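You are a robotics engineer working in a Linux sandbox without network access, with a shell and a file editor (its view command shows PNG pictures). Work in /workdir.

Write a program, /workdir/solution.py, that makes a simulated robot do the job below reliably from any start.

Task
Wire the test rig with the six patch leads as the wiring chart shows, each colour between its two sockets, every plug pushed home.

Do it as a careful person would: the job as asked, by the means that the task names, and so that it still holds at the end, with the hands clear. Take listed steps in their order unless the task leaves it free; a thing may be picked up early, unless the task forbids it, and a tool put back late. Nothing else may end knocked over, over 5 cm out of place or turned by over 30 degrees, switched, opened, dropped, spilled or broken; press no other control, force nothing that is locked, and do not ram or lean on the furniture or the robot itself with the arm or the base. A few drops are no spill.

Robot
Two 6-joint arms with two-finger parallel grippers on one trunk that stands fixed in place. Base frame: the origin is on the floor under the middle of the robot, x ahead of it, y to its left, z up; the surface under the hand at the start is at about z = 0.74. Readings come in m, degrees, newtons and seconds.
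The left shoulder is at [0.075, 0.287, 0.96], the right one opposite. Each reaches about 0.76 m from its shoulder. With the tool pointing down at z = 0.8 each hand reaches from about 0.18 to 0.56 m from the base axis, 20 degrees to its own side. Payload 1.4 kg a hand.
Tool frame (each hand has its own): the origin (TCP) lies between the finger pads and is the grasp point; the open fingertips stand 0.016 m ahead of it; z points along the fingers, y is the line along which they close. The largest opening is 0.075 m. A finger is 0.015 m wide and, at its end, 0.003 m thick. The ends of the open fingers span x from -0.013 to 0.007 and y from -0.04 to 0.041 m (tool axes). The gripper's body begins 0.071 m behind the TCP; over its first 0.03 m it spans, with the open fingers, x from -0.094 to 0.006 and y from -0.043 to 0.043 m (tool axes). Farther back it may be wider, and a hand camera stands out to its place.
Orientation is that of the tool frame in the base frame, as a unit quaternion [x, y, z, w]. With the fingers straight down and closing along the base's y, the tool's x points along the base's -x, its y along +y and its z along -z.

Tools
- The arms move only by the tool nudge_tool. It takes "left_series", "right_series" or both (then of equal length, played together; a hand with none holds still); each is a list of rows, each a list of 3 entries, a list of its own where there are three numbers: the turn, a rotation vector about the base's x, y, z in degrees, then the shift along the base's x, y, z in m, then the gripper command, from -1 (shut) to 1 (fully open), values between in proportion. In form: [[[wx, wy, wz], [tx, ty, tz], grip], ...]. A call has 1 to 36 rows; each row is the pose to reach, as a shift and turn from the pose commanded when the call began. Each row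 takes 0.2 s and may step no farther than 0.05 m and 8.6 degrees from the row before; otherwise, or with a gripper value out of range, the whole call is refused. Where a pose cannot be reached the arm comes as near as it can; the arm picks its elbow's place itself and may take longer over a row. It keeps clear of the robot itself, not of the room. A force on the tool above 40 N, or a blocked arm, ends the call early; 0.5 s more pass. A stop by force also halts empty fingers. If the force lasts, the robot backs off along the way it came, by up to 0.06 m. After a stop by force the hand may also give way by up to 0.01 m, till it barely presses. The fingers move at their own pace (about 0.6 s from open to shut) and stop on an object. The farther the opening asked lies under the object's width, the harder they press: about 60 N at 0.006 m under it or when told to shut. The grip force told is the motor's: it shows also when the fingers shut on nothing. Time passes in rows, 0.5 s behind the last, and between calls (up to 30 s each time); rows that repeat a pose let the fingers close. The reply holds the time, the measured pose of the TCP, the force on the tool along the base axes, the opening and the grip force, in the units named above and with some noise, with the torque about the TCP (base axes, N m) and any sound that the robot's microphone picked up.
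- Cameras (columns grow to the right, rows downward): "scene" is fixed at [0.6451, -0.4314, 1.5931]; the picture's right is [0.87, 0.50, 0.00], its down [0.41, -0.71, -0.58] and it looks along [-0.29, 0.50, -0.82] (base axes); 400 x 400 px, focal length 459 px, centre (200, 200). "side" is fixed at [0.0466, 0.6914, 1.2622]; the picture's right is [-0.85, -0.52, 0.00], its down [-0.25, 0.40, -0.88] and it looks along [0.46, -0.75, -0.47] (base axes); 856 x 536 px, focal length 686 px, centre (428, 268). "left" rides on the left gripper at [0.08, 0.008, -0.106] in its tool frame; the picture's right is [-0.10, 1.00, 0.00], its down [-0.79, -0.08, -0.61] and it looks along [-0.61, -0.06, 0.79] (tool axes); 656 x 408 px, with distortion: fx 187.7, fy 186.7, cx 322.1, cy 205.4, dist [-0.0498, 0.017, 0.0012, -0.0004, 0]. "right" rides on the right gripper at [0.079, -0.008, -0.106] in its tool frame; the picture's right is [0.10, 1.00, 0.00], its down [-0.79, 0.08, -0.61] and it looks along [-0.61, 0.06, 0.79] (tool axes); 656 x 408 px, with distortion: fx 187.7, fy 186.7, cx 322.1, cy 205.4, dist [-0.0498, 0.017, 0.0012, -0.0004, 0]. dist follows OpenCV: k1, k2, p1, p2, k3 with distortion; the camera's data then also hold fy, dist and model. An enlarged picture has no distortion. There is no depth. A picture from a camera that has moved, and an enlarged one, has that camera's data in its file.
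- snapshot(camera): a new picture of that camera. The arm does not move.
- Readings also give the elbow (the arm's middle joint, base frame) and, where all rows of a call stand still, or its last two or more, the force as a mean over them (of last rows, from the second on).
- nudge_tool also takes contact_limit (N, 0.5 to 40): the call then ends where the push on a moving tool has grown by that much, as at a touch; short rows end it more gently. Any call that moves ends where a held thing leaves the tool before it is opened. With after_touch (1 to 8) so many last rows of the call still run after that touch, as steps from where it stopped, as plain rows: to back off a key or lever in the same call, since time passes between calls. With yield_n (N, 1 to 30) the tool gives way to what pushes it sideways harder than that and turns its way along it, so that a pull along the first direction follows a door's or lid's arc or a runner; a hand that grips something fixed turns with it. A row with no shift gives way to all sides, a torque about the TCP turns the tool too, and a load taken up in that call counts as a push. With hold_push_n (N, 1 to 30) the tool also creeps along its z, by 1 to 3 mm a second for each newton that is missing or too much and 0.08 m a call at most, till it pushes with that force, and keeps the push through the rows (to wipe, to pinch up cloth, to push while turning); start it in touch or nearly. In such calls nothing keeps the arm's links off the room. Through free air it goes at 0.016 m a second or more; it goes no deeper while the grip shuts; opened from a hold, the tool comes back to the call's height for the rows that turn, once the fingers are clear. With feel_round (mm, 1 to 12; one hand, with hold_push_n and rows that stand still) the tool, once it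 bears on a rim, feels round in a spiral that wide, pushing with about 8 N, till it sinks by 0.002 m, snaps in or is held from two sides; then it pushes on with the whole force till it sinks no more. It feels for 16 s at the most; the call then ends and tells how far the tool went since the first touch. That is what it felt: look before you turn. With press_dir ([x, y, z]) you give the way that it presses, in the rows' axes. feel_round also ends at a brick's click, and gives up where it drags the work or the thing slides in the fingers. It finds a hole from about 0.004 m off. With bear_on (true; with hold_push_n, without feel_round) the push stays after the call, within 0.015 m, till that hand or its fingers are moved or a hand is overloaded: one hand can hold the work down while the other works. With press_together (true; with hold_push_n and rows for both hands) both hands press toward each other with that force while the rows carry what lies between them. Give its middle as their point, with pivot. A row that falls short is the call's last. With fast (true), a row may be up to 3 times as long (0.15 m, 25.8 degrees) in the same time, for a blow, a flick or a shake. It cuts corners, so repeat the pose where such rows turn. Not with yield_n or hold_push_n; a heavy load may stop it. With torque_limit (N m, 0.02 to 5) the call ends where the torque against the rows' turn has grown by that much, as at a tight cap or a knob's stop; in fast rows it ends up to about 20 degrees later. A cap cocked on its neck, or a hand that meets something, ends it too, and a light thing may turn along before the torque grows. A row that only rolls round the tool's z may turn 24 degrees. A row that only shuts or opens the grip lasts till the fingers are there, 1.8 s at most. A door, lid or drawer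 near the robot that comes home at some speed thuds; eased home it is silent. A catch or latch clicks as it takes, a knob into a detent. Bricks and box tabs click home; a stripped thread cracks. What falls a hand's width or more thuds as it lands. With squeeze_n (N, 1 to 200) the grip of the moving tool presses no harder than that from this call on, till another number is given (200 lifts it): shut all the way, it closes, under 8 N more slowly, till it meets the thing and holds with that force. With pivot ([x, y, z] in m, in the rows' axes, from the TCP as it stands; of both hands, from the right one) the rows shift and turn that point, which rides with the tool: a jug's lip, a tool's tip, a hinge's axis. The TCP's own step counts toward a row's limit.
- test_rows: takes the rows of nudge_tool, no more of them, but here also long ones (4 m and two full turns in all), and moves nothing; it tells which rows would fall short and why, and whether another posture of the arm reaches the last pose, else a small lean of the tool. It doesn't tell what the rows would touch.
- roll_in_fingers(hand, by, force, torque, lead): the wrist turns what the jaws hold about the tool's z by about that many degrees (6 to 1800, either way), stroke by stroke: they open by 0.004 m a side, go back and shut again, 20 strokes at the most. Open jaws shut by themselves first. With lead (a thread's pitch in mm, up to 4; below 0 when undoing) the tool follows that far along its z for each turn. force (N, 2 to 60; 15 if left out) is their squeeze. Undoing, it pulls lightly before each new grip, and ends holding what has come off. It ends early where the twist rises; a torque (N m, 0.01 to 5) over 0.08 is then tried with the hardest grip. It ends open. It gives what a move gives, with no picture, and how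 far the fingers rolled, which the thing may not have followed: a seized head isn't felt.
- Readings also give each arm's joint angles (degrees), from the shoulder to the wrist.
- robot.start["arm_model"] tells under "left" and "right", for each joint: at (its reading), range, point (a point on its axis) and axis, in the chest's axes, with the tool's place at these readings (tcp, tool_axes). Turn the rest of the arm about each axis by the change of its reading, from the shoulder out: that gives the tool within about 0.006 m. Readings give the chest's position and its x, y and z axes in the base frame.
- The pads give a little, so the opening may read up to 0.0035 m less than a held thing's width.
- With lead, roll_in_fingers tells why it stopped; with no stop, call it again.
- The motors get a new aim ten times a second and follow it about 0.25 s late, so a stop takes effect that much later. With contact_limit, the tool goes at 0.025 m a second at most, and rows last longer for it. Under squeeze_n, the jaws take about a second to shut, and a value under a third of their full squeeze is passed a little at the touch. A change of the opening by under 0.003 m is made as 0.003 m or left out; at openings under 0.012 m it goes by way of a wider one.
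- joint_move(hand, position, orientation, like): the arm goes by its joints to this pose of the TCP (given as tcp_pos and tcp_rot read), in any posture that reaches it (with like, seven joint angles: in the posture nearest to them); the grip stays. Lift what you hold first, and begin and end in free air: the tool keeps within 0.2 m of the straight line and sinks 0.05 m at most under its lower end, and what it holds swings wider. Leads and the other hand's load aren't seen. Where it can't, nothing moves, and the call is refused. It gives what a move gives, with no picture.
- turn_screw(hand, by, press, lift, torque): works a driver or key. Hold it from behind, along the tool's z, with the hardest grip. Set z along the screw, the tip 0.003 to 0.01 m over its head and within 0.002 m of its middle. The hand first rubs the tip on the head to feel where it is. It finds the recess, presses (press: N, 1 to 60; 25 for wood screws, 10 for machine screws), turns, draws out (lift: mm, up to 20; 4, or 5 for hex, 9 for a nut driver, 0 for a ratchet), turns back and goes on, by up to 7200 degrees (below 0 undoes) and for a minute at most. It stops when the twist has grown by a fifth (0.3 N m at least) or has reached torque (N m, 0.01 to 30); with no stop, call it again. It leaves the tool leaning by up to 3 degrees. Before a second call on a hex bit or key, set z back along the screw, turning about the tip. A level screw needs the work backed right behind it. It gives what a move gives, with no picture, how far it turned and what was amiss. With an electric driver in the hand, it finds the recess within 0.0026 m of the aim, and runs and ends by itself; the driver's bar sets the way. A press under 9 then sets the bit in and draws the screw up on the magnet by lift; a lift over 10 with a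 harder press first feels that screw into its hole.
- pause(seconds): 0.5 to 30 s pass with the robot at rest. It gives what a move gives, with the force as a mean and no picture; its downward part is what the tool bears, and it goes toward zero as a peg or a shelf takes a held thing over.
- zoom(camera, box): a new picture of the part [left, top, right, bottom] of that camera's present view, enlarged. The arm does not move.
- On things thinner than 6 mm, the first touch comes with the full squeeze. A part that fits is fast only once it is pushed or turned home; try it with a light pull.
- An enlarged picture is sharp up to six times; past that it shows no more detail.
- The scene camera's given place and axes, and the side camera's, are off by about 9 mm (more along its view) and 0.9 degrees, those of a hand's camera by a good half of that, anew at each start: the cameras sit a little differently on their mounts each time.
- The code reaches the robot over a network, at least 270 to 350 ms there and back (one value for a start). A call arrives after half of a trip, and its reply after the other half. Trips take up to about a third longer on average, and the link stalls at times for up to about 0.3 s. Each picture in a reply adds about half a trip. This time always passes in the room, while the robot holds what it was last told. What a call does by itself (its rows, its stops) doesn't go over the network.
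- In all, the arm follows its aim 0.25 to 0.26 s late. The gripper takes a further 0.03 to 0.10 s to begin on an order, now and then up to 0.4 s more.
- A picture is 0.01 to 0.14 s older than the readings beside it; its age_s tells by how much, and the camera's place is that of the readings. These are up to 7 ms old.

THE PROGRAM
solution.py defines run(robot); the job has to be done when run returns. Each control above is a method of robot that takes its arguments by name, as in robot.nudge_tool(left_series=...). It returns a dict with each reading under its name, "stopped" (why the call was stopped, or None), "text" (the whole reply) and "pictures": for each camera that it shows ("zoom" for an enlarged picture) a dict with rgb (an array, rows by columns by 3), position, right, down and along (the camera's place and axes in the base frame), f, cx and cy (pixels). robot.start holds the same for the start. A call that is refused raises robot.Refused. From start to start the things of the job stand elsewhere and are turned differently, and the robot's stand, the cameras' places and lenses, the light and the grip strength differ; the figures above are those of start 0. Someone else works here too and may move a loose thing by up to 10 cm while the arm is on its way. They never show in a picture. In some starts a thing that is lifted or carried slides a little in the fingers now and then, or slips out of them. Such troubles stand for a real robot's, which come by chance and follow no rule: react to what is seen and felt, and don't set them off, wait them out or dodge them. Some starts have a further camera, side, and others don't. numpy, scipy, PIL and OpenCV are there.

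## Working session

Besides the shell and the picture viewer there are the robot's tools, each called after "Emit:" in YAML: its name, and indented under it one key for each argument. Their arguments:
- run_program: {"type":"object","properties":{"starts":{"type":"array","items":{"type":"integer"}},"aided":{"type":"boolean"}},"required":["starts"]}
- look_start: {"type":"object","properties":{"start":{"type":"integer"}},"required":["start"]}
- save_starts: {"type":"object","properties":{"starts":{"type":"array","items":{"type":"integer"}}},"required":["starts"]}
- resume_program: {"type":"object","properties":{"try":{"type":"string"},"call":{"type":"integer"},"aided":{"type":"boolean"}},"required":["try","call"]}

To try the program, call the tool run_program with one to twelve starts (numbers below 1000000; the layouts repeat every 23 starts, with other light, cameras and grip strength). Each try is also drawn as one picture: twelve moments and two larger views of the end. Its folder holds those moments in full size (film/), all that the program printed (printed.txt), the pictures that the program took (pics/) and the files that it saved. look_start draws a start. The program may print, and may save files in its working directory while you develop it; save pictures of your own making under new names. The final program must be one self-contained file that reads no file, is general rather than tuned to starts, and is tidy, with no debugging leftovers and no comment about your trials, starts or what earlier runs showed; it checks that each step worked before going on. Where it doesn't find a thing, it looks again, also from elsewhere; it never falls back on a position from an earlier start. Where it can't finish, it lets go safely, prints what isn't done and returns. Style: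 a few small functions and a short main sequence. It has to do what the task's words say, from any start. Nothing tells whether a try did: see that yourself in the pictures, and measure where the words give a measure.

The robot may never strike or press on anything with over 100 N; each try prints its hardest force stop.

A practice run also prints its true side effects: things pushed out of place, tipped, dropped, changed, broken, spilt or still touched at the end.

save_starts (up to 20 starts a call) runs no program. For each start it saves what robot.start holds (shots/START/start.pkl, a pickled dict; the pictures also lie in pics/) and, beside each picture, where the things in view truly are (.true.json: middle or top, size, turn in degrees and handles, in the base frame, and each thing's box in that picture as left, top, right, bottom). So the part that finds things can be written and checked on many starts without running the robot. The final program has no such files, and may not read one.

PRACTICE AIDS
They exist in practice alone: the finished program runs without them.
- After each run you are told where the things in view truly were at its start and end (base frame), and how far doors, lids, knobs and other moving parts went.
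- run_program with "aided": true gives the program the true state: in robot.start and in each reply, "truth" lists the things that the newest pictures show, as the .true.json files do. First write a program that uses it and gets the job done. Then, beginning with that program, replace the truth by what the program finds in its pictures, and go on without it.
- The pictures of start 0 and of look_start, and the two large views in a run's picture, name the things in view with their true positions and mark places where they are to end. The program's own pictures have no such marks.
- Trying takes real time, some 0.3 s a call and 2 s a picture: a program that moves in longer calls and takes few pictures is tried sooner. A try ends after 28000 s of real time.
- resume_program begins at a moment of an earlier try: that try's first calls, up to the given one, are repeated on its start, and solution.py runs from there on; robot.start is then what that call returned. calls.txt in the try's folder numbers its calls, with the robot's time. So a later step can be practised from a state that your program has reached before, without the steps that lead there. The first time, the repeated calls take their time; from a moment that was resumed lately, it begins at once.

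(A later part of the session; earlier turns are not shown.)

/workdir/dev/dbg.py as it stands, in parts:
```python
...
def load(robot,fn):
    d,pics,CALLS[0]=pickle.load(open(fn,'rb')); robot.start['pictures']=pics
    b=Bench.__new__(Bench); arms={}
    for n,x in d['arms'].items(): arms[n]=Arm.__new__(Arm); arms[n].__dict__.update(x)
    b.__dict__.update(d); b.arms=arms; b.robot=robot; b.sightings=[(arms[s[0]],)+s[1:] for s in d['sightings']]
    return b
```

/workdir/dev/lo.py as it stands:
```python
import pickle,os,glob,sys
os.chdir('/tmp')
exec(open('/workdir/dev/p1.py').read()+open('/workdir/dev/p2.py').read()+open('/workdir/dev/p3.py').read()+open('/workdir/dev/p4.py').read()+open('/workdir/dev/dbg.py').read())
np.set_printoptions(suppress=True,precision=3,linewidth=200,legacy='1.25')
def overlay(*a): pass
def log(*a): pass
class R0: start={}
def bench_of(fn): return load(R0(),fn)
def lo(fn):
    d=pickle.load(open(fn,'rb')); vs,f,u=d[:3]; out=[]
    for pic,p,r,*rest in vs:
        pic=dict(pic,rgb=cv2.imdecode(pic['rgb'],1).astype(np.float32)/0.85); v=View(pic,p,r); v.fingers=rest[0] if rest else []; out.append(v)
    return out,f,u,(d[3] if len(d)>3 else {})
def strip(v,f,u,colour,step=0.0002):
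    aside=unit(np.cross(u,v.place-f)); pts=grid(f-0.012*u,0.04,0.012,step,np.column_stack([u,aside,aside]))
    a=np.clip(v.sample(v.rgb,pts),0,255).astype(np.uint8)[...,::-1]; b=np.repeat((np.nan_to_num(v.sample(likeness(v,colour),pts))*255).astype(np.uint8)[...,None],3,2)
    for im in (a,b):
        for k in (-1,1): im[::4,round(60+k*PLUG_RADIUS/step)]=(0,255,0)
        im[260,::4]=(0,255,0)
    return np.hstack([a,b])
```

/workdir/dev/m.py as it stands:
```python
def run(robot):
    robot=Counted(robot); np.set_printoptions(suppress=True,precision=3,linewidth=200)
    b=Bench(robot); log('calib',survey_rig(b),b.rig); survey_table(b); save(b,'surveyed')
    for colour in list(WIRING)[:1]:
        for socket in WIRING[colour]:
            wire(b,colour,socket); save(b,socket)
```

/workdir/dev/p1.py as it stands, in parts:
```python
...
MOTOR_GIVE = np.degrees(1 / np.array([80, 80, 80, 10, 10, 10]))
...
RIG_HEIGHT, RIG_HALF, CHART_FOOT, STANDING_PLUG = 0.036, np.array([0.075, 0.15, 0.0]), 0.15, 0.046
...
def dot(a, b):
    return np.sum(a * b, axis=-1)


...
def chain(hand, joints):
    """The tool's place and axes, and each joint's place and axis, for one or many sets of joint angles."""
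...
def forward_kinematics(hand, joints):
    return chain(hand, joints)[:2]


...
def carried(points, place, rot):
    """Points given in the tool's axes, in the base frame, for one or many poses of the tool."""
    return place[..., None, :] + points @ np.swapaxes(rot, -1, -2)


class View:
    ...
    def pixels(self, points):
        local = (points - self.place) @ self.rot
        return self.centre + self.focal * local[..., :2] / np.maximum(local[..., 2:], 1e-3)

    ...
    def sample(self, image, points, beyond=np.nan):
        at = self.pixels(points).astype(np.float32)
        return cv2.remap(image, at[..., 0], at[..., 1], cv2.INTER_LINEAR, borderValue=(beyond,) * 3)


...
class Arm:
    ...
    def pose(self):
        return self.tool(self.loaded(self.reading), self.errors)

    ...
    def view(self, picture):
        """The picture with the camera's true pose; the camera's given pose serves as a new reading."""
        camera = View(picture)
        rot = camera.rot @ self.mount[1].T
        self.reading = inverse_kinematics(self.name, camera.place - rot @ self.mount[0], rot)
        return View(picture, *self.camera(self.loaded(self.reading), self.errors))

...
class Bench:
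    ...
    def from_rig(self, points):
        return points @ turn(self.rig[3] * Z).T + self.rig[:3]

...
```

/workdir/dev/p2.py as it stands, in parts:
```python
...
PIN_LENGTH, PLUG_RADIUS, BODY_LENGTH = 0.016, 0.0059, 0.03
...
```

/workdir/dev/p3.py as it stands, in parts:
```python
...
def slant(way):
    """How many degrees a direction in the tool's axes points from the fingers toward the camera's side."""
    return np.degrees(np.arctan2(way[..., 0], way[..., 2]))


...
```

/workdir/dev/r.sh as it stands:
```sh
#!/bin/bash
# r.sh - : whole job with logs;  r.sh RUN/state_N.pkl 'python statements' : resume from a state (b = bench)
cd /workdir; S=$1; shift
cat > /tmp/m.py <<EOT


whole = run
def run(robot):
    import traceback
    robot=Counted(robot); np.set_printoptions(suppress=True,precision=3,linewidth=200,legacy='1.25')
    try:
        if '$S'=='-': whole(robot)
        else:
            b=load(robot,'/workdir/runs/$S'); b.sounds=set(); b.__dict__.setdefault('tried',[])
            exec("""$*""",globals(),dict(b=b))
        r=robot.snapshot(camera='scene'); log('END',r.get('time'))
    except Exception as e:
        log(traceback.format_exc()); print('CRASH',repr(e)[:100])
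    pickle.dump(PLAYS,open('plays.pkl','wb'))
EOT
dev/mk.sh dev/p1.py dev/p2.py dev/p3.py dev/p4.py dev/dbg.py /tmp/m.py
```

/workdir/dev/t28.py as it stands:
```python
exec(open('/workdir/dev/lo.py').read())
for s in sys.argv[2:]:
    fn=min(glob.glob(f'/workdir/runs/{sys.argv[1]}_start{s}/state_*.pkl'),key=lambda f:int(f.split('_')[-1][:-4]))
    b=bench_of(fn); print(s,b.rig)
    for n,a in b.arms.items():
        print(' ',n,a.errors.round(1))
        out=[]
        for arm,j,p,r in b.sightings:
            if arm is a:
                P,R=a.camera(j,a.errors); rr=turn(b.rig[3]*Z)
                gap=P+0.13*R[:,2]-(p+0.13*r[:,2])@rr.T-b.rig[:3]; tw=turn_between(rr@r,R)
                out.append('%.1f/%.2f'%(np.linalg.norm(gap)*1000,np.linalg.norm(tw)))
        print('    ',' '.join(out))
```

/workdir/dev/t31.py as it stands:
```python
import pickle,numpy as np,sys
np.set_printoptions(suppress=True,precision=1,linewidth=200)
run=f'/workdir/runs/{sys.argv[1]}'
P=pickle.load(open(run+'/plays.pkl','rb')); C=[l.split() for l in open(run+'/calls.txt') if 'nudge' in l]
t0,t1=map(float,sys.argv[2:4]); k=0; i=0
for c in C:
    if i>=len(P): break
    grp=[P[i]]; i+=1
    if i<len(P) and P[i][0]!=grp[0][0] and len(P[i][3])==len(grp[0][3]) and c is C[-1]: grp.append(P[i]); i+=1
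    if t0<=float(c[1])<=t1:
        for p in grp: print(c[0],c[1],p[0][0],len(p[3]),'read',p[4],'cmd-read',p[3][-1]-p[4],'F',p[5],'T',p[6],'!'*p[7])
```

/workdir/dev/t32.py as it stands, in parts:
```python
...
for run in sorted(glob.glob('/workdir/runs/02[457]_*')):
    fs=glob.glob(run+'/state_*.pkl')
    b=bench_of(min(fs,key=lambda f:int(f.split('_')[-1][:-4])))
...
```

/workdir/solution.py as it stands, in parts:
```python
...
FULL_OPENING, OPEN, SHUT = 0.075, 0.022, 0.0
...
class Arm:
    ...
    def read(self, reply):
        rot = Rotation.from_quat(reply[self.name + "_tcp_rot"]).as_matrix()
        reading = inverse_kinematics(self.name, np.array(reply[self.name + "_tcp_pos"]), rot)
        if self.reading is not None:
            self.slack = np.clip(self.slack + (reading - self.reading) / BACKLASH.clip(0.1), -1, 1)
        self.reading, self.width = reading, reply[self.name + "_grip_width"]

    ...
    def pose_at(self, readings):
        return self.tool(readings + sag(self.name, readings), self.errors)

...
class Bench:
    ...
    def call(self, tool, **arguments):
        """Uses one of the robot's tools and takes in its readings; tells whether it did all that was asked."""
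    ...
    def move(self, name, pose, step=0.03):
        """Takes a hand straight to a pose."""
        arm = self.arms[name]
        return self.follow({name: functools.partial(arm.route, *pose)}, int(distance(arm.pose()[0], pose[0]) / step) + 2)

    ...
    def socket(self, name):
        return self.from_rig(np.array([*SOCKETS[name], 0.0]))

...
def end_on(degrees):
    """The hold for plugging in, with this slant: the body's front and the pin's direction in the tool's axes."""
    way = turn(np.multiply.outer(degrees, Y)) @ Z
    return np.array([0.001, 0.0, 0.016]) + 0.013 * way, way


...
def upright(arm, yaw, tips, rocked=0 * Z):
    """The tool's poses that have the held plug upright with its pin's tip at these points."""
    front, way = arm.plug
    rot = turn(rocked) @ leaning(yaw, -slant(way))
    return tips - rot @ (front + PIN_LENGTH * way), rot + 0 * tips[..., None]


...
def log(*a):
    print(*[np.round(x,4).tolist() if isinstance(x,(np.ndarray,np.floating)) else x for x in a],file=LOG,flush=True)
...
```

View /workdir/v/a.png

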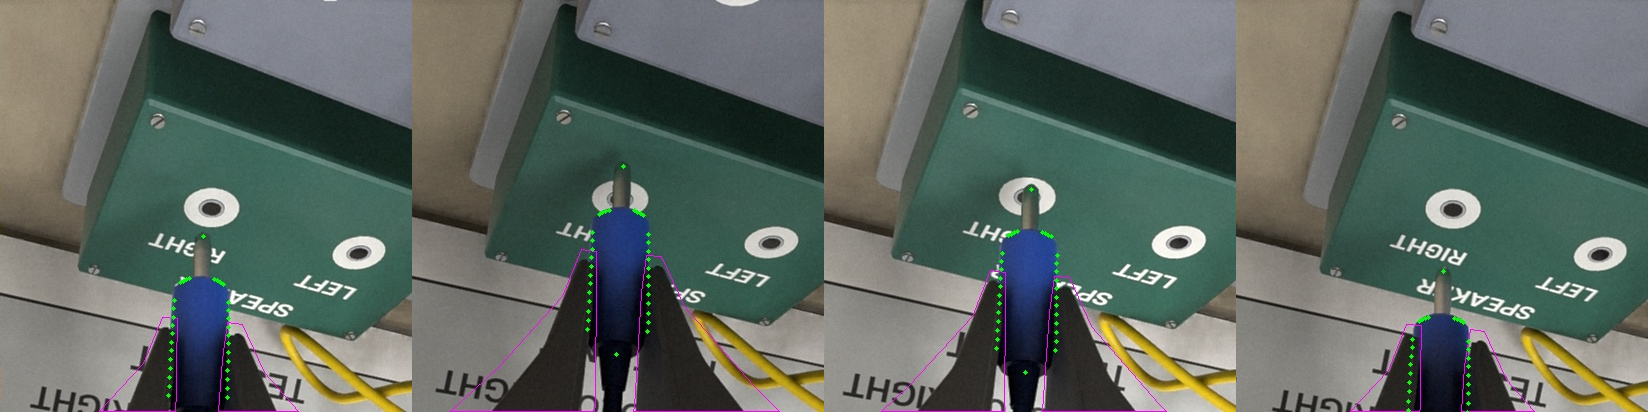

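```bash
cd /workdir; cat > /tmp/x.txt <<'E'
a=b.arms['right']; a.plug=end_on(25); a.opening=SHUT
def watch(tag):
    out=[a.reading[1:4].copy()]
    for k in range(5):
        b.call(b.robot.pause,seconds=0.5); out.append(a.reading[1:4].copy())
    log(tag,'cmd',a.command[1:4].round(1),' '.join(str((o-a.command[1:4]).round(1)) for o in out),b.reply['right_force'])
h=b.socket('speaker right')
for k,(deg,off) in enumerate(((25,0.06*Z),(25,0.016*Z),(25,0.008*Z),(25,0.016*Z),(45,0.06*Z),(45,0.016*Z),(25,0.016*Z-0.05*X),(25,0.06*Z+0.015*X))):
    a.plug=end_on(deg); b.move('right',upright(a,200,h+off),0.012); watch(k)
for q in ([54.9,66.2,33.2,78.5,-30.3,-96.],[55,60,45,70,-30,-96],[55,55,55,65,-30,-96]):
    b.move('right',a.pose_at(np.array(q))); watch('q')
E
python3 - <<'E'
s=open('/workdir/dev/r.sh').read()
s=s.replace('''exec("""$*""",globals(),dict(b=b))''','''exec("""$*""",dict(globals(),b=b))''')
open('/workdir/dev/r.sh','w').write(s)
E
dev/r.sh 027_start98/state_51.pkl "$(cat /tmp/x.txt)"; tail -25 solution.py | head -12
```

```text
whole = run
def run(robot):
    import traceback
    robot=Counted(robot); np.set_printoptions(suppress=True,precision=3,linewidth=200,legacy='1.25')
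    try:
        if '027_start98/state_51.pkl'=='-': whole(robot)
        else:
            b=load(robot,'/workdir/runs/027_start98/state_51.pkl'); b.sounds=set(); b.__dict__.setdefault('tried',[])
            exec("""a=b.arms['right']; a.plug=end_on(25); a.opening=SHUT
def watch(tag):
```

Emit:
resume_program:
  try: "027_start98"
  call: 51

```text
start 98: the program ran to its end; ended at 247 s after 67 calls; force stops 0; side effects: none; picture: runs/028_start98/film.png
truly, at the start (base frame, m): red patch lead middle [0.376, -0.204, 0.743]; red plug middle [0.473, -0.254, 0.746], turned 67.0 degrees; red plug middle [0.482, -0.232, 0.746], turned 71.0 degrees; orange patch lead middle [0.441, 0.321, 0.742]; orange plug middle [0.551, 0.309, 0.746], turned 93.0 degrees; orange plug middle [0.549, 0.343, 0.746], turned 93.0 degrees; black patch lead middle [0.419, -0.068, 0.742]; black plug middle [0.419, 0.043, 0.746], turned -171.0 degrees; black plug middle [0.385, 0.038, 0.746], turned -171.0 degrees; yellow patch lead middle [0.367, 0.046, 0.742]; yellow plug middle [0.311, -0.045, 0.746], turned -33.0 degrees; yellow plug middle [0.339, -0.063, 0.746], turned -33.0 degrees; white patch lead middle [0.401, 0.206, 0.742]; white plug middle [0.509, 0.232, 0.746], turned 112.0 degrees; white plug middle [0.496, 0.263, 0.746], turned 112.0 degrees; blue patch lead middle [0.444, -0.172, 0.742]
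truly, at the end (base frame, m): red patch lead middle [0.376, -0.204, 0.743]; red plug middle [0.473, -0.254, 0.746], turned 67.0 degrees; red plug middle [0.482, -0.232, 0.746], turned 71.0 degrees; orange patch lead middle [0.441, 0.321, 0.742]; orange plug middle [0.551, 0.309, 0.746], turned 93.0 degrees; orange plug middle [0.549, 0.343, 0.746], turned 93.0 degrees; black patch lead middle [0.419, -0.068, 0.742]; black plug middle [0.419, 0.043, 0.746], turned -171.0 degrees; black plug middle [0.385, 0.038, 0.746], turned -171.0 degrees; yellow patch lead middle [0.367, 0.046, 0.742]; yellow plug middle [0.311, -0.045, 0.746], turned -33.0 degrees; yellow plug middle [0.339, -0.063, 0.746], turned -33.0 degrees; white patch lead middle [0.401, 0.206, 0.742]; white plug middle [0.509, 0.232, 0.746], turned 112.0 degrees; white plug middle [0.496, 0.263, 0.746], turned 112.0 degrees; blue patch lead middle [0.444, -0.172, 0.742]
```

```bash
cd /workdir; cat runs/028_start98/log.txt
```

```text
0 cmd [59.8, 39.3, 61.9] [-0.6 -0.   0.6] [-0.5 -0.1  0.6] [-0.5 -0.1  0.6] [-0.5 -0.   0.5] [-0.5 -0.   0.5] [-0.5 -0.3  0.6] [-3.6, -2.7, -0.8]
1 cmd [60.0, 50.0, 50.7] [-0.9  0.1  0.1] [-0.9  0.1  0.1] [-0.9  0.1  0.1] [-0.9  0.2  0.1] [-0.9  0.2  0. ] [-0.9  0.2  0.1] [-1.3, -0.7, 0.8]
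2 cmd [60.4, 51.2, 49.3] [-1.2  0.2  0.2] [-1.2  0.3  0.1] [-1.   0.   0.3] [-1.1  0.1  0.3] [-1.1  0.2  0.2] [-1.1  0.3  0.2] [0.2, -0.4, 1.3]
3 cmd [60.2, 49.0, 51.8] [-0.5  1.1 -0.4] [-0.5  1.1 -0.5] [-0.5  1.1 -0.5] [-0.6  1.2 -0.5] [-0.5  1.1 -0.5] [-0.7  1.4 -0.7] [-4.4, -2.0, -1.1]
4 cmd [37.2, 86.9, 15.2] [0.6 0.2 0.1] [0.6 0.2 0.1] [0.6 0.2 0. ] [0.6 0.3 0. ] [0.6 0.2 0. ] [0.6 0.2 0.1] [4.3, 1.6, 0.1]
5 cmd [42.9, 90.7, 7.2] [-0.8 -0.7  0.8] [-0.8 -0.6  0.7] [-0.8 -0.6  0.7] [-0.8 -0.6  0.7] [-0.8 -0.5  0.7] [-0.8 -0.5  0.6] [-0.1, -0.3, 1.4]
6 cmd [47.5, 72.2, 41.4] [-1.1  1.  -0.5] [-1.1  0.9 -0.4] [-1.1  0.9 -0.4] [-1.1  0.9 -0.4] [-1.   0.8 -0.4] [-1.   0.8 -0.4] [-4.5, -3.0, 0.5]
7 cmd [69.3, 21.4, 70.2] [-0.3  0.8  0.3] [ 2.4 -1.6  1.8] [ 2.3 -2.7  1.6] [ 1.6 -1.4  0.9] [ 1.6 -0.8  0.8] [ 1.5 -0.7  0.7] [4.9, 1.4, -0.9]
q cmd [65.1, 33.9, 77.8] [-0.9  2.5 -0.9] [-1.   2.2 -1.1] [-1.   2.1 -1. ] [-0.8  1.9 -0.9] [-0.8  1.7 -0.8] [-1.   2.1 -1.1] [-3.9, -6.5, -1.6]
q cmd [59.3, 45.5, 69.6] [ 1.9 -0.2  0.6] [ 1.9 -0.3  0.7] [ 1.9 -0.4  0.8] [ 1.9 -0.5  0.8] [ 2.  -0.6  0.9] [ 2.  -0.7  1. ] [0.6, 2.3, -2.1]
q cmd [53.9, 55.7, 64.3] [ 0.9 -0.2  0.1] [ 0.9 -0.1  0.1] [ 0.9 -0.   0. ] [ 0.9 -0.1  0.1] [ 1.1 -0.4  0.4] [ 1.  -0.3  0.3] [4.0, 5.4, 0.2]
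END None
```

```bash
cd /workdir; python3 dev/t31.py 027_start98 672 690 | cut -c1-140; cat > dev/t34.py <<'E'
exec(open('/workdir/dev/lo.py').read())
import json
run='/workdir/runs/027_start98'
b=bench_of(run+'/state_297.pkl'); a=b.arms['right']; h=b.socket('speaker right'); a.plug=end_on(25)
for fn in sorted(glob.glob(run+'/o*.pkl')):
    vs,f,u,ex=lo(fn)
    if ex['colour']=='blue' and np.linalg.norm(f)<0.1 and abs(slant(u)-25)<8:
        a.view(vs[-1].picture); print(fn[-8:],a.reading.round(1),((carried(f+PIN_LENGTH*u,*a.pose())[0]-h)*1000).round(1),vs[-1].picture['age_s'])
E
python3 dev/t34.py; python3 dev/t28.py 027 98 | head -1
```

```text
339 673.9 r 8 read [23.  59.5 52.4 48.7 -3.   4. ] cmd-read [-0.   5.7  2.1  3.4 -1.4 -0.1] F [2.0, 2.1, 14.4] T [0.17, -0.13, 0.02] 
340 675.8 r 5 read [23.2 57.  55.4 49.2 -2.5  4.9] cmd-read [ 0.2 -0.3 -1.7  1.3  0.4  0.2] F [-0.1, 0.2, -2.6] T [0.03, -0.13, 0.02] 
342 677.8 r 3 read [23.4 56.8 56.2 47.5 -2.   4.7] cmd-read [ 0.3 -0.6  0.  -0.6 -0.2 -0.1] F [1.1, 0.5, -0.6] T [0.0, 0.0, 0.0] 
343 680.0 r 7 read [23.4 60.4 50.3 49.6 -2.7  5.2] cmd-read [ 0.1  2.1 -1.7  0.2 -0.4 -0.2] F [-8.4, -3.1, 0.7] T [0.02, 0.01, -0.01] 
344 682.5 r 8 read [23.4 60.1 51.2 49.4 -3.2  5. ] cmd-read [-0.2  5.1  3.4  2.5 -1.3 -0.8] F [0.7, 1.3, 14.9] T [0.19, -0.16, 0.02] 
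345 684.3 r 5 read [23.  57.5 55.7 47.  -2.4  4.6] cmd-read [-0.3 -1.3  0.9 -0.1  0.3 -0.5] F [11.1, 5.4, -0.2] T [-0.07, 0.0, -0.03] 
346 686.6 r 7 read [23.  60.3 50.7 49.4 -2.7  4.6] cmd-read [-0.4  2.1 -1.9  0.2 -0.1 -0.3] F [-8.7, -2.8, 0.8] T [0.03, 0.01, -0.02] 
347 689.3 r 9 read [23.2 59.5 52.5 48.6 -3.1  4.3] cmd-read [-0.   5.5  2.4  3.2 -1.3 -0.3] F [1.8, 1.1, 15.6] T [0.16, -0.14, -0.05] 
o042.pkl [28.5 50.6 65.2 49.8 -0.3  0.7] [-74.4  24.4   9. ] 0.037
o050.pkl [22.7 55.6 55.8 48.3 -2.6  4.8] [-6.3 -4.2 19.5] 0.025
o051.pkl [23.3 57.1 55.2 49.4 -2.6  4.9] [-14.9  -2.2   7.2] 0.034
o052.pkl [23.3 58.5 52.1 50.8 -2.5  4.7] [-9.4  0.8  9.6] 0.019
o056.pkl [22.9 56.  54.7 49.1 -2.3  4.8] [-7.5 -1.8 29.4] 0.027
o057.pkl [23.  60.1 54.5 45.6 -2.6  4.9] [-2.4 -0.  -4.3] 0.035
o058.pkl [23.2 59.1 56.4 44.  -2.6  4.7] [-3.2  0.8 -4.5] 0.045
o063.pkl [22.6 56.  54.5 49.  -2.5  4.8] [-6.  -4.1 22.2] 0.023
o064.pkl [23.2 58.8 52.2 50.7 -2.5  4.9] [-11.2  -0.5   7.1] 0.018
o065.pkl [23.2 57.3 54.7 49.8 -2.5  4.6] [-15.7  -3.8   7.7] 0.031
o070.pkl [21.9 55.3 56.3 48.1  2.1 -5.7] [-8.7 -6.4 17.5] 0.047
o071.pkl [22.  58.  53.1 50.5  2.4 -5.3] [-11.8  -5.5   7.3] 0.035
o072.pkl [22.  55.7 56.8 48.3  2.1 -5.5] [-13.5  -8.   11.2] 0.035
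o076.pkl [23.1 54.8 55.8 48.4 -2.6  4.7] [-7.5 -0.2 29.8] 0.037
o077.pkl [22.9 60.  53.8 45.7 -2.6  4.7] [ 1.   1.1 -4.9] 0.025
o078.pkl [22.8 59.7 54.4 45.3 -2.3  4.8] [ 0.5  1.  -4.7] 0.037
o083.pkl [23.  55.9 56.  48.3 -2.6  5. ] [-11.   -3.   15.6] 0.043
98 [0.499 0.015 0.778 3.478]
```

```bash
cd /workdir; cat > dev/t35.py <<'E'
exec(open('/workdir/dev/lo.py').read())
def aims(run,name):
    out=[]
    for n,c0,r0,path,r,F,T,note in pickle.load(open(f'/workdir/runs/{run}/plays.pkl','rb')):
        if n==name:
            p,R,pts,hs=chain(n,r); tau=dot(np.cross(p-pts,F)+T,hs)
            aim=r-tau*MOTOR_GIVE; out.append((r,path[-1],tau,aim,forward_kinematics(n,aim)[0]-forward_kinematics(n,path[-1])[0],note))
    return [np.array(c) for c in zip(*out)]
if __name__=='__main__':
  for run,name in (('027_start98','right'),('027_start98','left'),('027_start109','right'),('027_start103','left'),('027_start103','right'),('027_start105','right')):
    r,c,tau,aim,d,note=aims(run,name); print(run,name,len(r))
    for k in range(0,min(len(r),360),60): print('   ',k,'off mm',np.median(d[k:k+60],0)*1000,'sd',d[k:k+60].std(0)*1000,'|c-r| 80%',np.percentile(abs(c-r)[k:k+60],60,axis=0).round(2)[1:4],'tau',np.percentile(abs(tau*MOTOR_GIVE)[k:k+60],60,axis=0).round(2)[1:4])
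E
python3 dev/t35.py
```

```text
027_start98 right 472
    0 off mm [-1.48   0.564  1.128] sd [23.685  7.606  9.854] |c-r| 80% [0.84 0.69 0.4 ] tau [0.49 0.79 4.13]
    60 off mm [-2.642 -2.929 -1.086] sd [32.942 15.92  18.627] |c-r| 80% [1.09 1.09 0.66] tau [0.66 1.4  8.09]
    120 off mm [-3.428  0.14  -0.053] sd [39.115 16.908 21.452] |c-r| 80% [1.91 1.47 1.64] tau [1.15 1.86 8.68]
    180 off mm [-3.669 -1.635 -3.368] sd [34.789 17.638 20.941] |c-r| 80% [1.58 1.16 0.88] tau [0.75 1.37 7.86]
    240 off mm [-2.054  1.195 -2.66 ] sd [37.617 17.55  21.302] |c-r| 80% [1.51 1.24 0.77] tau [0.83 1.66 8.54]
    300 off mm [-10.695  -2.425  -2.689] sd [40.487 19.649 24.387] |c-r| 80% [2.19 1.65 2.69] tau [1.42 1.9  9.67]
027_start98 left 357
    0 off mm [ 2.467 -0.808  2.682] sd [26.426 19.379 19.914] |c-r| 80% [0.84 0.78 0.59] tau [0.62 1.21 6.34]
    60 off mm [-0.938  4.632 -1.151] sd [25.837 20.341 16.361] |c-r| 80% [0.84 0.62 0.49] tau [0.57 1.13 6.49]
    120 off mm [ 0.046 -0.457 -0.513] sd [21.74   5.446  8.676] |c-r| 80% [0.73 0.68 0.5 ] tau [0.34 0.75 3.39]
    180 off mm [1.866 0.392 2.746] sd [20.074 19.247 21.893] |c-r| 80% [0.9  0.79 0.66] tau [0.7  1.05 5.87]
    240 off mm [ 0.577 -0.45   0.923] sd [19.357 11.765 11.537] |c-r| 80% [0.79 0.59 0.69] tau [0.46 0.93 4.9 ]
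    300 off mm [-1.962 -1.247  1.868] sd [22.215  9.767 12.418] |c-r| 80% [1.01 0.7  0.58] tau [0.61 0.99 4.47]
027_start109 right 237
    0 off mm [ 2.08  -0.196  0.553] sd [25.199 15.152 15.824] |c-r| 80% [0.82 0.63 0.56] tau [0.55 1.1  5.86]
    60 off mm [-3.304 -0.373 -0.504] sd [23.648  7.752 13.278] |c-r| 80% [0.75 0.64 0.61] tau [0.5  0.82 4.43]
    120 off mm [-4.125 -1.532 -1.112] sd [26.363 10.437 12.965] |c-r| 80% [0.93 0.62 0.62] tau [0.63 1.21 6.05]
    180 off mm [-1.421 -0.958 -0.451] sd [17.296  7.62  10.705] |c-r| 80% [0.96 0.49 0.51] tau [0.41 0.71 3.21]
027_start103 left 915
    0 off mm [-6.506 -0.559 -2.151] sd [23.496 17.256  7.97 ] |c-r| 80% [1.58 1.67 1.18] tau [0.39 0.89 5.56]
    60 off mm [ 0.123 -1.221 -2.666] sd [27.746 16.817 11.974] |c-r| 80% [1.49 2.85 1.3 ] tau [0.44 0.94 5.83]
    120 off mm [ 5.537 -4.913 -3.607] sd [18.18   3.659  5.199] |c-r| 80% [1.83 2.48 0.79] tau [0.32 0.7  3.29]
    180 off mm [ 8.067 -5.66  -2.198] sd [21.43  11.346 10.037] |c-r| 80% [1.76 2.23 0.64] tau [0.49 0.87 4.46]
    240 off mm [ 1.658 -3.32  -4.953] sd [23.969 13.096 16.787] |c-r| 80% [1.78 1.92 1.07] tau [0.65 0.96 4.35]
    300 off mm [ 3.621 -5.29  -2.4  ] sd [27.041 17.035 15.348] |c-r| 80% [2.46 2.5  1.23] tau [0.64 1.38 6.01]
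027_start103 right 881
    0 off mm [-0.766 -0.177  0.383] sd [23.517 15.823 15.37 ] |c-r| 80% [0.82 0.67 0.68] tau [0.54 0.96 5.29]
    60 off mm [ 0.831 -2.25  -0.487] sd [25.168 14.771 21.171] |c-r| 80% [0.79 0.63 0.63] tau [0.34 0.73 3.08]
    120 off mm [-0.274  0.726  0.042] sd [12.285 10.938  7.488] |c-r| 80% [0.74 0.57 0.67] tau [0.49 0.61 2.31]
    180 off mm [2.617 3.273 1.311] sd [19.273 12.537  7.951] |c-r| 80% [0.84 0.6  0.62] tau [0.61 0.75 3.68]
    240 off mm [ 2.648  1.823 -0.223] sd [13.983 10.786  6.881] |c-r| 80% [0.73 0.53 0.52] tau [0.43 0.61 3.58]
    300 off mm [ 0.401  0.199 -0.91 ] sd [14.027  7.826  5.381] |c-r| 80% [0.65 0.63 0.57] tau [0.47 0.63 2.58]
027_start105 right 262
    0 off mm [-4.482 -1.201 -0.86 ] sd [24.439 15.74  12.239] |c-r| 80% [0.66 0.71 0.6 ] tau [0.54 0.97 4.6 ]
    60 off mm [-2.158 -0.6   -0.369] sd [18.087 10.081 19.964] |c-r| 80% [0.82 0.66 0.94] tau [0.4  0.81 3.06]
    120 off mm [-0.551 -0.276 -0.233] sd [17.444  7.763  7.576] |c-r| 80% [0.77 0.54 0.59] tau [0.52 0.83 3.38]
    180 off mm [0.09  0.021 0.615] sd [16.147  7.81   8.395] |c-r| 80% [0.76 0.48 0.56] tau [0.43 0.69 3.05]
    240 off mm [ 1.394 -0.558 -1.787] sd [13.031  3.115  3.933] |c-r| 80% [0.75 0.47 0.81] tau [0.31 0.53 2.47]
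```

```bash
cd /workdir; cat dev/t21.py | head -30; cat > dev/t36.py <<'E'
exec(open('/workdir/dev/lo.py').read())
import json
ims=[]
for s in (106,110):
    run=f'/workdir/runs/027_start{s}'
    b=bench_of(min(glob.glob(run+'/state_*.pkl'),key=lambda f:int(f.split('_')[-1][:-4]))); a=b.arms['left']
    pic=json.load(open(f'{run}/pics/000_left.json')); pic['rgb']=cv2.imread(f'{run}/pics/000_left.png')
    v=a.view(pic); K=np.array([[pic['f'],0,pic['cx']],[0,pic['fy'],pic['cy']],[0,0,1]])
    im=cv2.resize(cv2.undistort(pic['rgb'],K,np.array(pic['dist'])),None,fx=2.4,fy=2.4,interpolation=cv2.INTER_CUBIC)
    for y in np.arange(-0.2,0.31,0.05):
        for h in (0,0.1,0.2):
            p=(v.pixels(b.from_rig(np.array([CHART_FOOT+0.25*h,y,h-RIG_HEIGHT])))+0.5)*2.4
            p=tuple(p.round().astype(int).tolist()); cv2.circle(im,p,3,(0,0,255),-1)
            if h==0: cv2.putText(im,'%.2f'%y,p,0,0.4,(255,0,0),1)
    ims.append(im[200:800,400:1200])
cv2.imwrite('/workdir/v/a.png',np.hstack(ims))
E
python3 dev/t36.py
```

```text
exec(open('/workdir/dev/lo.py').read())
import time,json
L=[]
def log(*a): L.append(a)
b=bench_of('/workdir/runs/024_start0/state_47.pkl'); b.setbacks=0; b.dice=np.random.default_rng(0)
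for a in b.arms.values(): a.errors=a.errors*0
worst={}
for s in sorted(map(int,os.listdir('/workdir/shots'))):
    th=[t for f in glob.glob(f'/workdir/shots/{s}/pics/*.true.json') for t in json.load(open(f))['things']]
    pl={c:{tuple(t['centre']):t['yaw'] for t in th if t['name']==c+' plug'} for c in COLOURS}
    out=[]
    b.rig=np.array([2,0,0.776,0]); b.wired={}
    for c in pl:
        if pl[c]:
            r=sorted(min(best_grasp(b,h,np.array(p)+0.009*heading(y-90),heading(y-90))[0] for h in SIDE) for p,y in pl[c].items())
            if r[-1]>0.3: out.append(f'{c} {np.round(r,2)} {list(pl[c])[0][:2]}')
    print(s,out)
for rig in ((0.39,-0.12),(0.39,0.05),(0.45,-0.16),(0.5,0.1),(0.53,-0.1)):
    b.rig=np.array([*rig,0.776,0]); b.wired={}; b.lying={}; print(rig)
    for c in WIRING:
        name=hand_for(b,c); arm=b.arms[name]; out=[]
        for sk in WIRING[c]: st=stance(b,name,sk); out.append(f'{st[0]:.2f} {st[1]} {st[2]}')
        arm.plug=end_on(st[1]); arm.reading=arm.joints_for(np.array([0.3,0,0.9]),leaning(180,-20)); t=time.time(); sp,w=landing(b,name,c); h=hanging(b,name,sp,w)
        out.append(f'land {sp[:2].round(2)} {w[:2].round(1)} hang {h[0]:.2f} {h[1][0].round(2)} rear {(h[1][1]@-arm.plug[1]).round(1)} cam {h[1][1][:,0].round(1)} grasp {best_grasp(b,name,sp,w)[0]:.2f} t{time.time()-t:.1f}')
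        for sk in WIRING[c]: b.wired[sk]=c
        print(' ',c,name,' | '.join(out))
```

View /workdir/v/a.png

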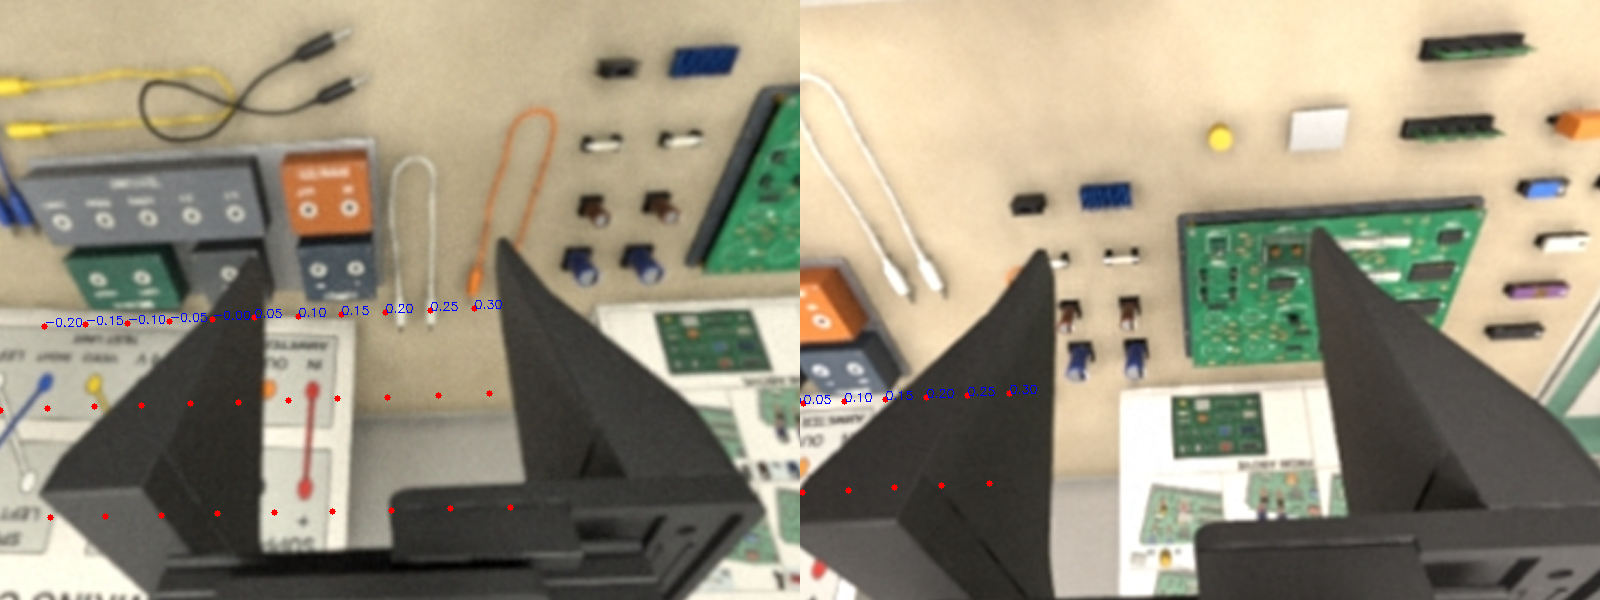

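```bash
cd /workdir; cat > dev/t37.py <<'E'
exec(open('/workdir/dev/lo.py').read())
import json
ims=[]
for run in sorted(glob.glob('/workdir/runs/02[57]_*')):
    b=bench_of(min(glob.glob(run+'/state_*.pkl'),key=lambda f:int(f.split('_')[-1][:-4])))
    y,h=np.meshgrid(np.arange(0.35,-0.4,-0.002),np.arange(0.26,-0.02,-0.002))
    pts=b.from_rig(np.stack([CHART_FOOT+0.25*h,y,h-RIG_HEIGHT],-1)); acc=[]
    for f in sorted(glob.glob(run+'/pics/*_zoom.json'))[:8]:
        pic=json.load(open(f)); pic['rgb']=cv2.imread(f[:-4]+'png').astype(np.float32)
        acc.append(b.arms['left'].view(pic).sample(pic['rgb'],pts))
    im=np.nan_to_num(np.nanmedian(acc,axis=0)).astype(np.uint8)
    for yy in (0.17,-0.25): im[::3,round((0.35-yy)/0.002)]=(0,0,255)
    im[130,::3]=(0,0,255); cv2.putText(im,run.split('start')[1],(2,12),0,0.5,(0,255,0),1); ims.append(im)
ims+=[0*ims[0]]*(-len(ims)%4)
cv2.imwrite('/workdir/v/a.png',np.vstack([np.hstack(ims[k:k+4]) for k in range(0,len(ims),4)]))
E
python3 -W ignore dev/t37.py && echo ok
```

```text
ok
```

View /workdir/v/a.png

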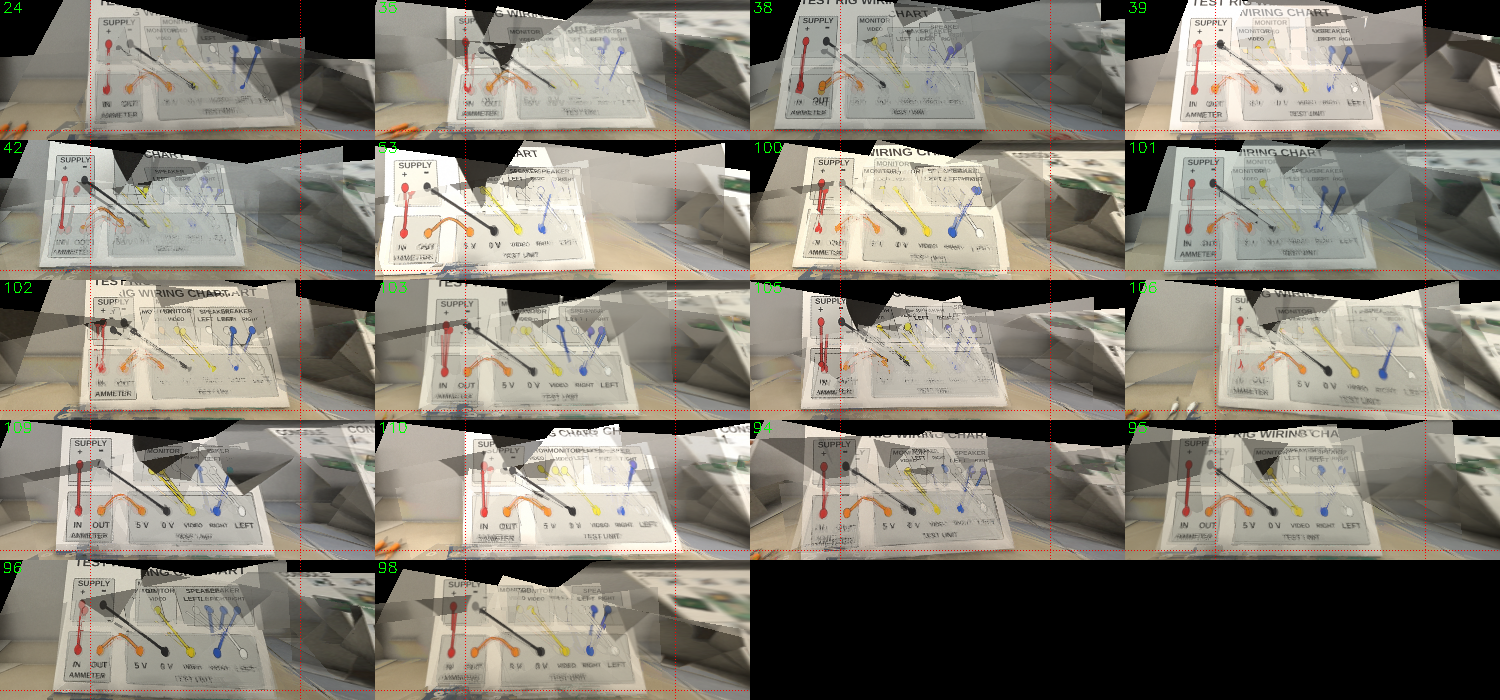

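```bash
cd /workdir; python3 - <<'E'
import json,glob,collections
names=collections.Counter()
for s in range(23):
    th={}
    for f in glob.glob(f'/workdir/shots/{s}/pics/*.true.json'):
        for t in json.load(open(f))['things']: th[(t['name'],tuple(t.get('centre',t.get('top',[0]))))]=t
    names.update({k[0] for k in th})
    far=sorted((t['centre'][0],t['centre'][1],t['name'][:3]) for t in th.values() if t['name'].endswith('plug'))[-3:]
    print(s,far,[ {k:v for k,v in t.items() if k!='box'} for t in th.values() if 'chart' in t['name'] or 'rig' in t['name']][:2])
print(names)
E
```

```text
0 [(0.39, 0.243, 'ora'), (0.501, 0.18, 'whi'), (0.508, 0.214, 'whi')] []
1 [(0.589, -0.165, 'red'), (0.642, 0.378, 'ora'), (0.644, 0.344, 'ora')] []
2 [(0.491, -0.284, 'red'), (0.574, 0.236, 'ora'), (0.574, 0.27, 'ora')] []
3 [(0.492, 0.17, 'whi'), (0.528, 0.257, 'ora'), (0.531, 0.291, 'ora')] []
4 [(0.457, 0.329, 'ora'), (0.522, -0.221, 'red'), (0.538, -0.251, 'red')] []
5 [(0.552, -0.325, 'red'), (0.618, 0.192, 'ora'), (0.625, 0.225, 'ora')] []
6 [(0.509, 0.232, 'whi'), (0.55, 0.343, 'ora'), (0.551, 0.309, 'ora')] []
7 [(0.486, -0.374, 'red'), (0.509, 0.192, 'ora'), (0.522, 0.161, 'ora')] []
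8 [(0.598, 0.336, 'ora'), (0.602, -0.261, 'red'), (0.611, -0.228, 'red')] []
9 [(0.536, 0.295, 'ora'), (0.546, -0.219, 'red'), (0.559, -0.25, 'red')] []
10 [(0.444, 0.327, 'ora'), (0.54, -0.242, 'red'), (0.544, -0.209, 'red')] []
11 [(0.509, 0.208, 'whi'), (0.597, 0.273, 'ora'), (0.61, 0.241, 'ora')] []
12 [(0.48, -0.35, 'red'), (0.538, 0.159, 'ora'), (0.553, 0.189, 'ora')] []
13 [(0.507, -0.322, 'red'), (0.539, 0.212, 'ora'), (0.55, 0.244, 'ora')] []
14 [(0.521, 0.271, 'ora'), (0.553, 0.194, 'whi'), (0.554, 0.16, 'whi')] []
15 [(0.497, 0.316, 'ora'), (0.514, -0.21, 'red'), (0.522, -0.244, 'red')] []
16 [(0.533, 0.348, 'whi'), (0.586, -0.212, 'red'), (0.589, -0.178, 'red')] []
17 [(0.53, -0.264, 'red'), (0.531, 0.219, 'whi'), (0.535, -0.298, 'red')] []
18 [(0.433, 0.186, 'whi'), (0.601, 0.255, 'ora'), (0.608, 0.288, 'ora')] []
19 [(0.47, 0.23, 'whi'), (0.507, -0.273, 'red'), (0.51, -0.307, 'red')] []
20 [(0.54, 0.229, 'ora'), (0.597, -0.354, 'red'), (0.598, -0.32, 'red')] []
21 [(0.473, 0.188, 'whi'), (0.561, 0.219, 'ora'), (0.564, 0.253, 'ora')] []
22 [(0.361, 0.224, 'ora'), (0.478, 0.15, 'whi'), (0.492, 0.181, 'whi')] []
Counter({'white patch lead': 23, 'white plug': 23, 'red plug': 23, 'black patch lead': 23, 'orange patch lead': 23, 'yellow patch lead': 23, 'red patch lead': 23, 'yellow plug': 23, 'orange plug': 23, 'blue patch lead': 23, 'black plug': 23})
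```

```bash
cd /workdir; cat > dev/t38.py <<'E'
exec(open('/workdir/dev/lo.py').read())
import json
for run in sorted(glob.glob('/workdir/runs/02[57]_*')):
    b=bench_of(min(glob.glob(run+'/state_*.pkl'),key=lambda f:int(f.split('_')[-1][:-4])))
    y,h=np.meshgrid(np.arange(0.2,-0.1,-0.002),np.arange(0.17,0.02,-0.002)); vs=[]
    for f in sorted(glob.glob(run+'/pics/*_zoom.json'))[:8]:
        pic=json.load(open(f)); pic['rgb']=cv2.GaussianBlur(cv2.imread(f[:-4]+'png',0).astype(np.float32),(0,0),1.5); vs.append(b.arms['left'].view(pic))
    def score(foot,slope,yaw=0):
        pts=b.from_rig(np.stack([foot+slope*h+yaw*(y-0.05),y,h-RIG_HEIGHT],-1)); a=np.array([v.sample(v.rgb,pts) for v in vs])
        a=np.nan_to_num(np.array([x-cv2.GaussianBlur(x,(0,0),2) for x in a])).clip(-15,15)
        return ((a.sum(0)**2).sum()-(a**2).sum())/(a**2).sum()
    r=max((score(f,s),f,s) for f in np.arange(0.13,0.24,0.005) for s in np.arange(0.1,0.8,0.05))
    print(run.split('start')[1],b.rig[:2].round(2),np.round(r,3))
E
python3 -W ignore dev/t38.py
```

```text
24 [0.5  0.06] [1.955 0.14  0.6  ]
35 [ 0.39 -0.12] [2.577 0.145 0.6  ]
38 [ 0.4  -0.02] [2.718 0.14  0.65 ]
39 [0.5  0.03] [2.958 0.14  0.6  ]
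42 [ 0.4  -0.05] [2.078 0.155 0.55 ]
53 [ 0.5  -0.16] [1.652 0.135 0.65 ]
100 [ 0.49 -0.02] [2.294 0.13  0.65 ]
101 [ 0.45 -0.02] [1.966 0.14  0.65 ]
102 [ 0.46 -0.01] [2.382 0.145 0.6  ]
103 [ 0.52 -0.04] [2.288 0.135 0.55 ]
105 [ 0.46 -0.09] [1.814 0.145 0.65 ]
106 [ 0.39 -0.06] [1.91  0.145 0.5  ]
109 [ 0.5  -0.06] [2.103 0.13  0.65 ]
110 [ 0.45 -0.06] [2.362 0.13  0.6  ]
94 [ 0.44 -0.06] [1.494 0.14  0.5  ]
95 [ 0.45 -0.06] [2.667 0.13  0.6  ]
96 [ 0.49 -0.02] [2.061 0.13  0.6  ]
98 [0.5  0.01] [2.405 0.13  0.6  ]
```

```bash
cd /workdir; grep -B4 -A2 -h 'stopped in' runs/027_start{100,105}/log.txt | cut -c1-140 | head -32; grep -h -A3 'blue lead\|SETBACK' runs/027_start100/log.txt | cut -c1-150 | head; grep -h -B5 'SETBACK' runs/027_start{100,95,105}/log.txt | cut -c1-150
```

```text
  ring [0.2543, 0.5038, 0.0] 0.9485
  down 0 [0.0, 0.0, 0.0] [2.5775, 0.1979, 0.0] -2.7206
  push 1285.0 11 [0.0, 0.0] [-1.2754, -0.5486, -3.5576] [-0.5, 0.3, 10.3] 0.0108
  in 0 [-1.3421, -0.3618, -9.5576]
NOTE 1287.1 stopped in row 7 (left hand): the force on the tool passed its limit at 40 N (the readings are from after the stop); the command
  push 1288.1 22 [0.0, 0.0] [1.3975, 0.3124, -1.0774] [1.0, -0.5, 0.2] 0.0108
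  push 1291.2 27 [0.0, 0.0] [2.8615, -0.8946, -3.2996] [0.7, -0.3, 25.7] 0.0108
--
  push 321.6 11 [0.0, 0.0] [-0.0173, 1.3066, -1.1376] [2.1, 1.5, 11.1] 0.0106
  in 1 [-2.0264, 1.097, -7.1376]
  push 324.1 22 [0.0, 0.0] [1.9969, 1.4608, 7.8674] [0.7, 2.3, 25.1] 0.0106
  push 325.9 27 [0.0, 0.0] [4.5859, 1.9603, 3.6017] [-1.8, 2.0, 28.9] 0.0106
NOTE 328.5 stopped in row 6 (right hand): the arm was blocked; the commanded pose is now the measured one ['stopped in row 6 (right hand): t
  push 329.5 30 [2.0, 0.0] [0.93, -1.145, 3.1694] [4.4, 2.0, 0.3] 0.0106
NOTE 334.1 stopped in row 16 (right hand): the arm was blocked; the commanded pose is now the measured one ['stopped in row 16 (right hand):
  push 335.2 30 [-2.0, 0.0] [2.1852, -1.5362, 3.0047] [-2.1, -1.0, 0.8] 0.0109
NOTE 339.4 stopped in row 14 (right hand): the arm was blocked; the commanded pose is now the measured one ['stopped in row 14 (right hand):
  push 340.4 30 [0.0, 2.0] [2.301, -0.705, 3.2445] [5.3, 2.0, 0.8] 0.0109
NOTE 344.6 None ['heard: snap']
SETBACK 532.9 the helping hand missed the plug
  lay down right 0.3121 [0.3248, -0.0544, 0.7468] [0.0, 1.0, -0.0]
== 552.7 blue right right 0.0747 20 200 [0.4942, -0.0544, 0.7769]
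  option 0.8369 [0.3143, -0.0559] [0.17, 0.98] right 0.075
--
SETBACK 597.1 the helping hand missed the plug
  lay down right 0.3796 [0.3248, -0.0544, 0.7468] [0.0, 1.0, 0.0]
== 616.2 blue right right 0.0678 20 200 [0.4942, -0.0544, 0.7769]
  option 0.8225 [0.3293, -0.0559] [0.17, 0.98] right 0.075
  shut 510.4 right -61.176 [0.0014] [0.0529, -0.5579, 3.0576] 0.0105
  lay out right [0.3248, -0.1544] [-0.0, -1.0] 0.0867 [0.3362, -0.0951, 1.1211] [-0.2718, -0.9614, -0.0435] [-0.0429, -0.8751, -0.4821]
  meeting 0.1001 [0.3442, -0.0544, 0.88] [0.34, -0.04, 0.9] [0.7263, 0.4193, -0.5446] -1
  held [-1.4976, -0.8706, 0.2872] slant -60.9 -60.3 0.2993 0.5
  vise 532.9 [0.0039] [-0.0022, -0.0, 0.0291] 0.0
SETBACK 532.9 the helping hand missed the plug
--
  shut 574.4 right -64.2537 [0.0011] [-0.1049, 0.0214, 2.3502] 0.0105
  lay out right [0.3248, -0.1544] [-0.0, -1.0] 0.0316 [0.3268, -0.0922, 1.1127] [-0.1072, -0.9904, 0.0874] [0.066, -0.9446, -0.3214]
  meeting 0.1001 [0.3442, -0.0544, 0.88] [0.34, -0.04, 0.9] [0.5693, 0.4777, -0.6691] -1
  held [0.4823, 1.8549, -0.8498] slant -64.2 -64.1 0.272 0.75
  vise 597.1 [0.003] [-0.0001, 0.0, 0.0276] 0.0
SETBACK 597.1 the helping hand missed the plug
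--
STATE 291 right
== 582.9 blue speaker right right 0.0331 20 200 [0.5145, -0.1338, 0.7777]
  option 0.7996 [0.3311, -0.0822] [-0.64, 0.77] right 0.0
  located [0.3245, -0.0728, 0.7478] [-0.6612, 0.7502, -0.0032] up 0.0002 0.9647 0.4375
  shut 598.1 right 89.8192 [0.0013] [0.4703, 0.6493, -0.0897] 0.0
SETBACK 600.9 the fingers missed the plug
--
== 867.5 white speaker left right 0.0339 20 200 [0.5224, -0.1168, 0.775]
  option 0.8186 [0.3499, -0.0489] [-0.94, 0.34] right 0.0307
  option 0.6423 [0.4174, -0.1854] [0.17, -0.98] right 1.0375
  located [0.3386, -0.0453, 0.7472] [-0.9158, 0.312, -0.253] up 0.0023 0.858 0.4375
  shut 884.9 right 75.3434 [0.0016] [7.9484, 5.1817, 4.0009] 0.0
SETBACK 888.0 the fingers missed the plug
```

```bash
cd /workdir; cat > dev/t39.py <<'E'
exec(open('/workdir/dev/lo.py').read())
rows=[]
for s,colour,k in ((101,'white',0),(100,'orange',0),(102,'orange',0)):
    run=f'/workdir/runs/027_start{s}'; ims=[]
    fs=[fn for fn in sorted(glob.glob(run+'/r*.pkl')) if lo(fn)[3]['colour']==colour][3*k:3*k+3]
    n=int(fs[0][-7:-4]); prev=[f for f in sorted(glob.glob(run+'/o*.pkl')) if int(f[-7:-4])<n][-1]
    ims.append(lo(prev)[0][-1].rgb[:,122:534]); 
    for fn in fs:
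        (v,),h,u,ex=lo(fn); ims.append(v.rgb[:,122:534])
    print(s,[(t['centre'],t.get('tilt')) for t in ex['truth'] if t['name']==colour+' plug'])
    rows.append(np.hstack([cv2.resize((255*np.clip(i/255,0,1)**0.8).astype(np.uint8)[...,::-1],(380,380)) for i in ims]))
cv2.imwrite('/workdir/v/a.png',np.vstack(rows))
E
python3 dev/t39.py
```

```text
101 [([0.27, -0.038, 0.747], 75), ([0.448, -0.088, 0.786], 1)]
100 [([0.498, 0.068, 0.783], 1), ([0.293, 0.163, 0.746], 90)]
102 [([0.237, 0.084, 0.746], 90), ([0.448, 0.069, 0.783], 1)]
```

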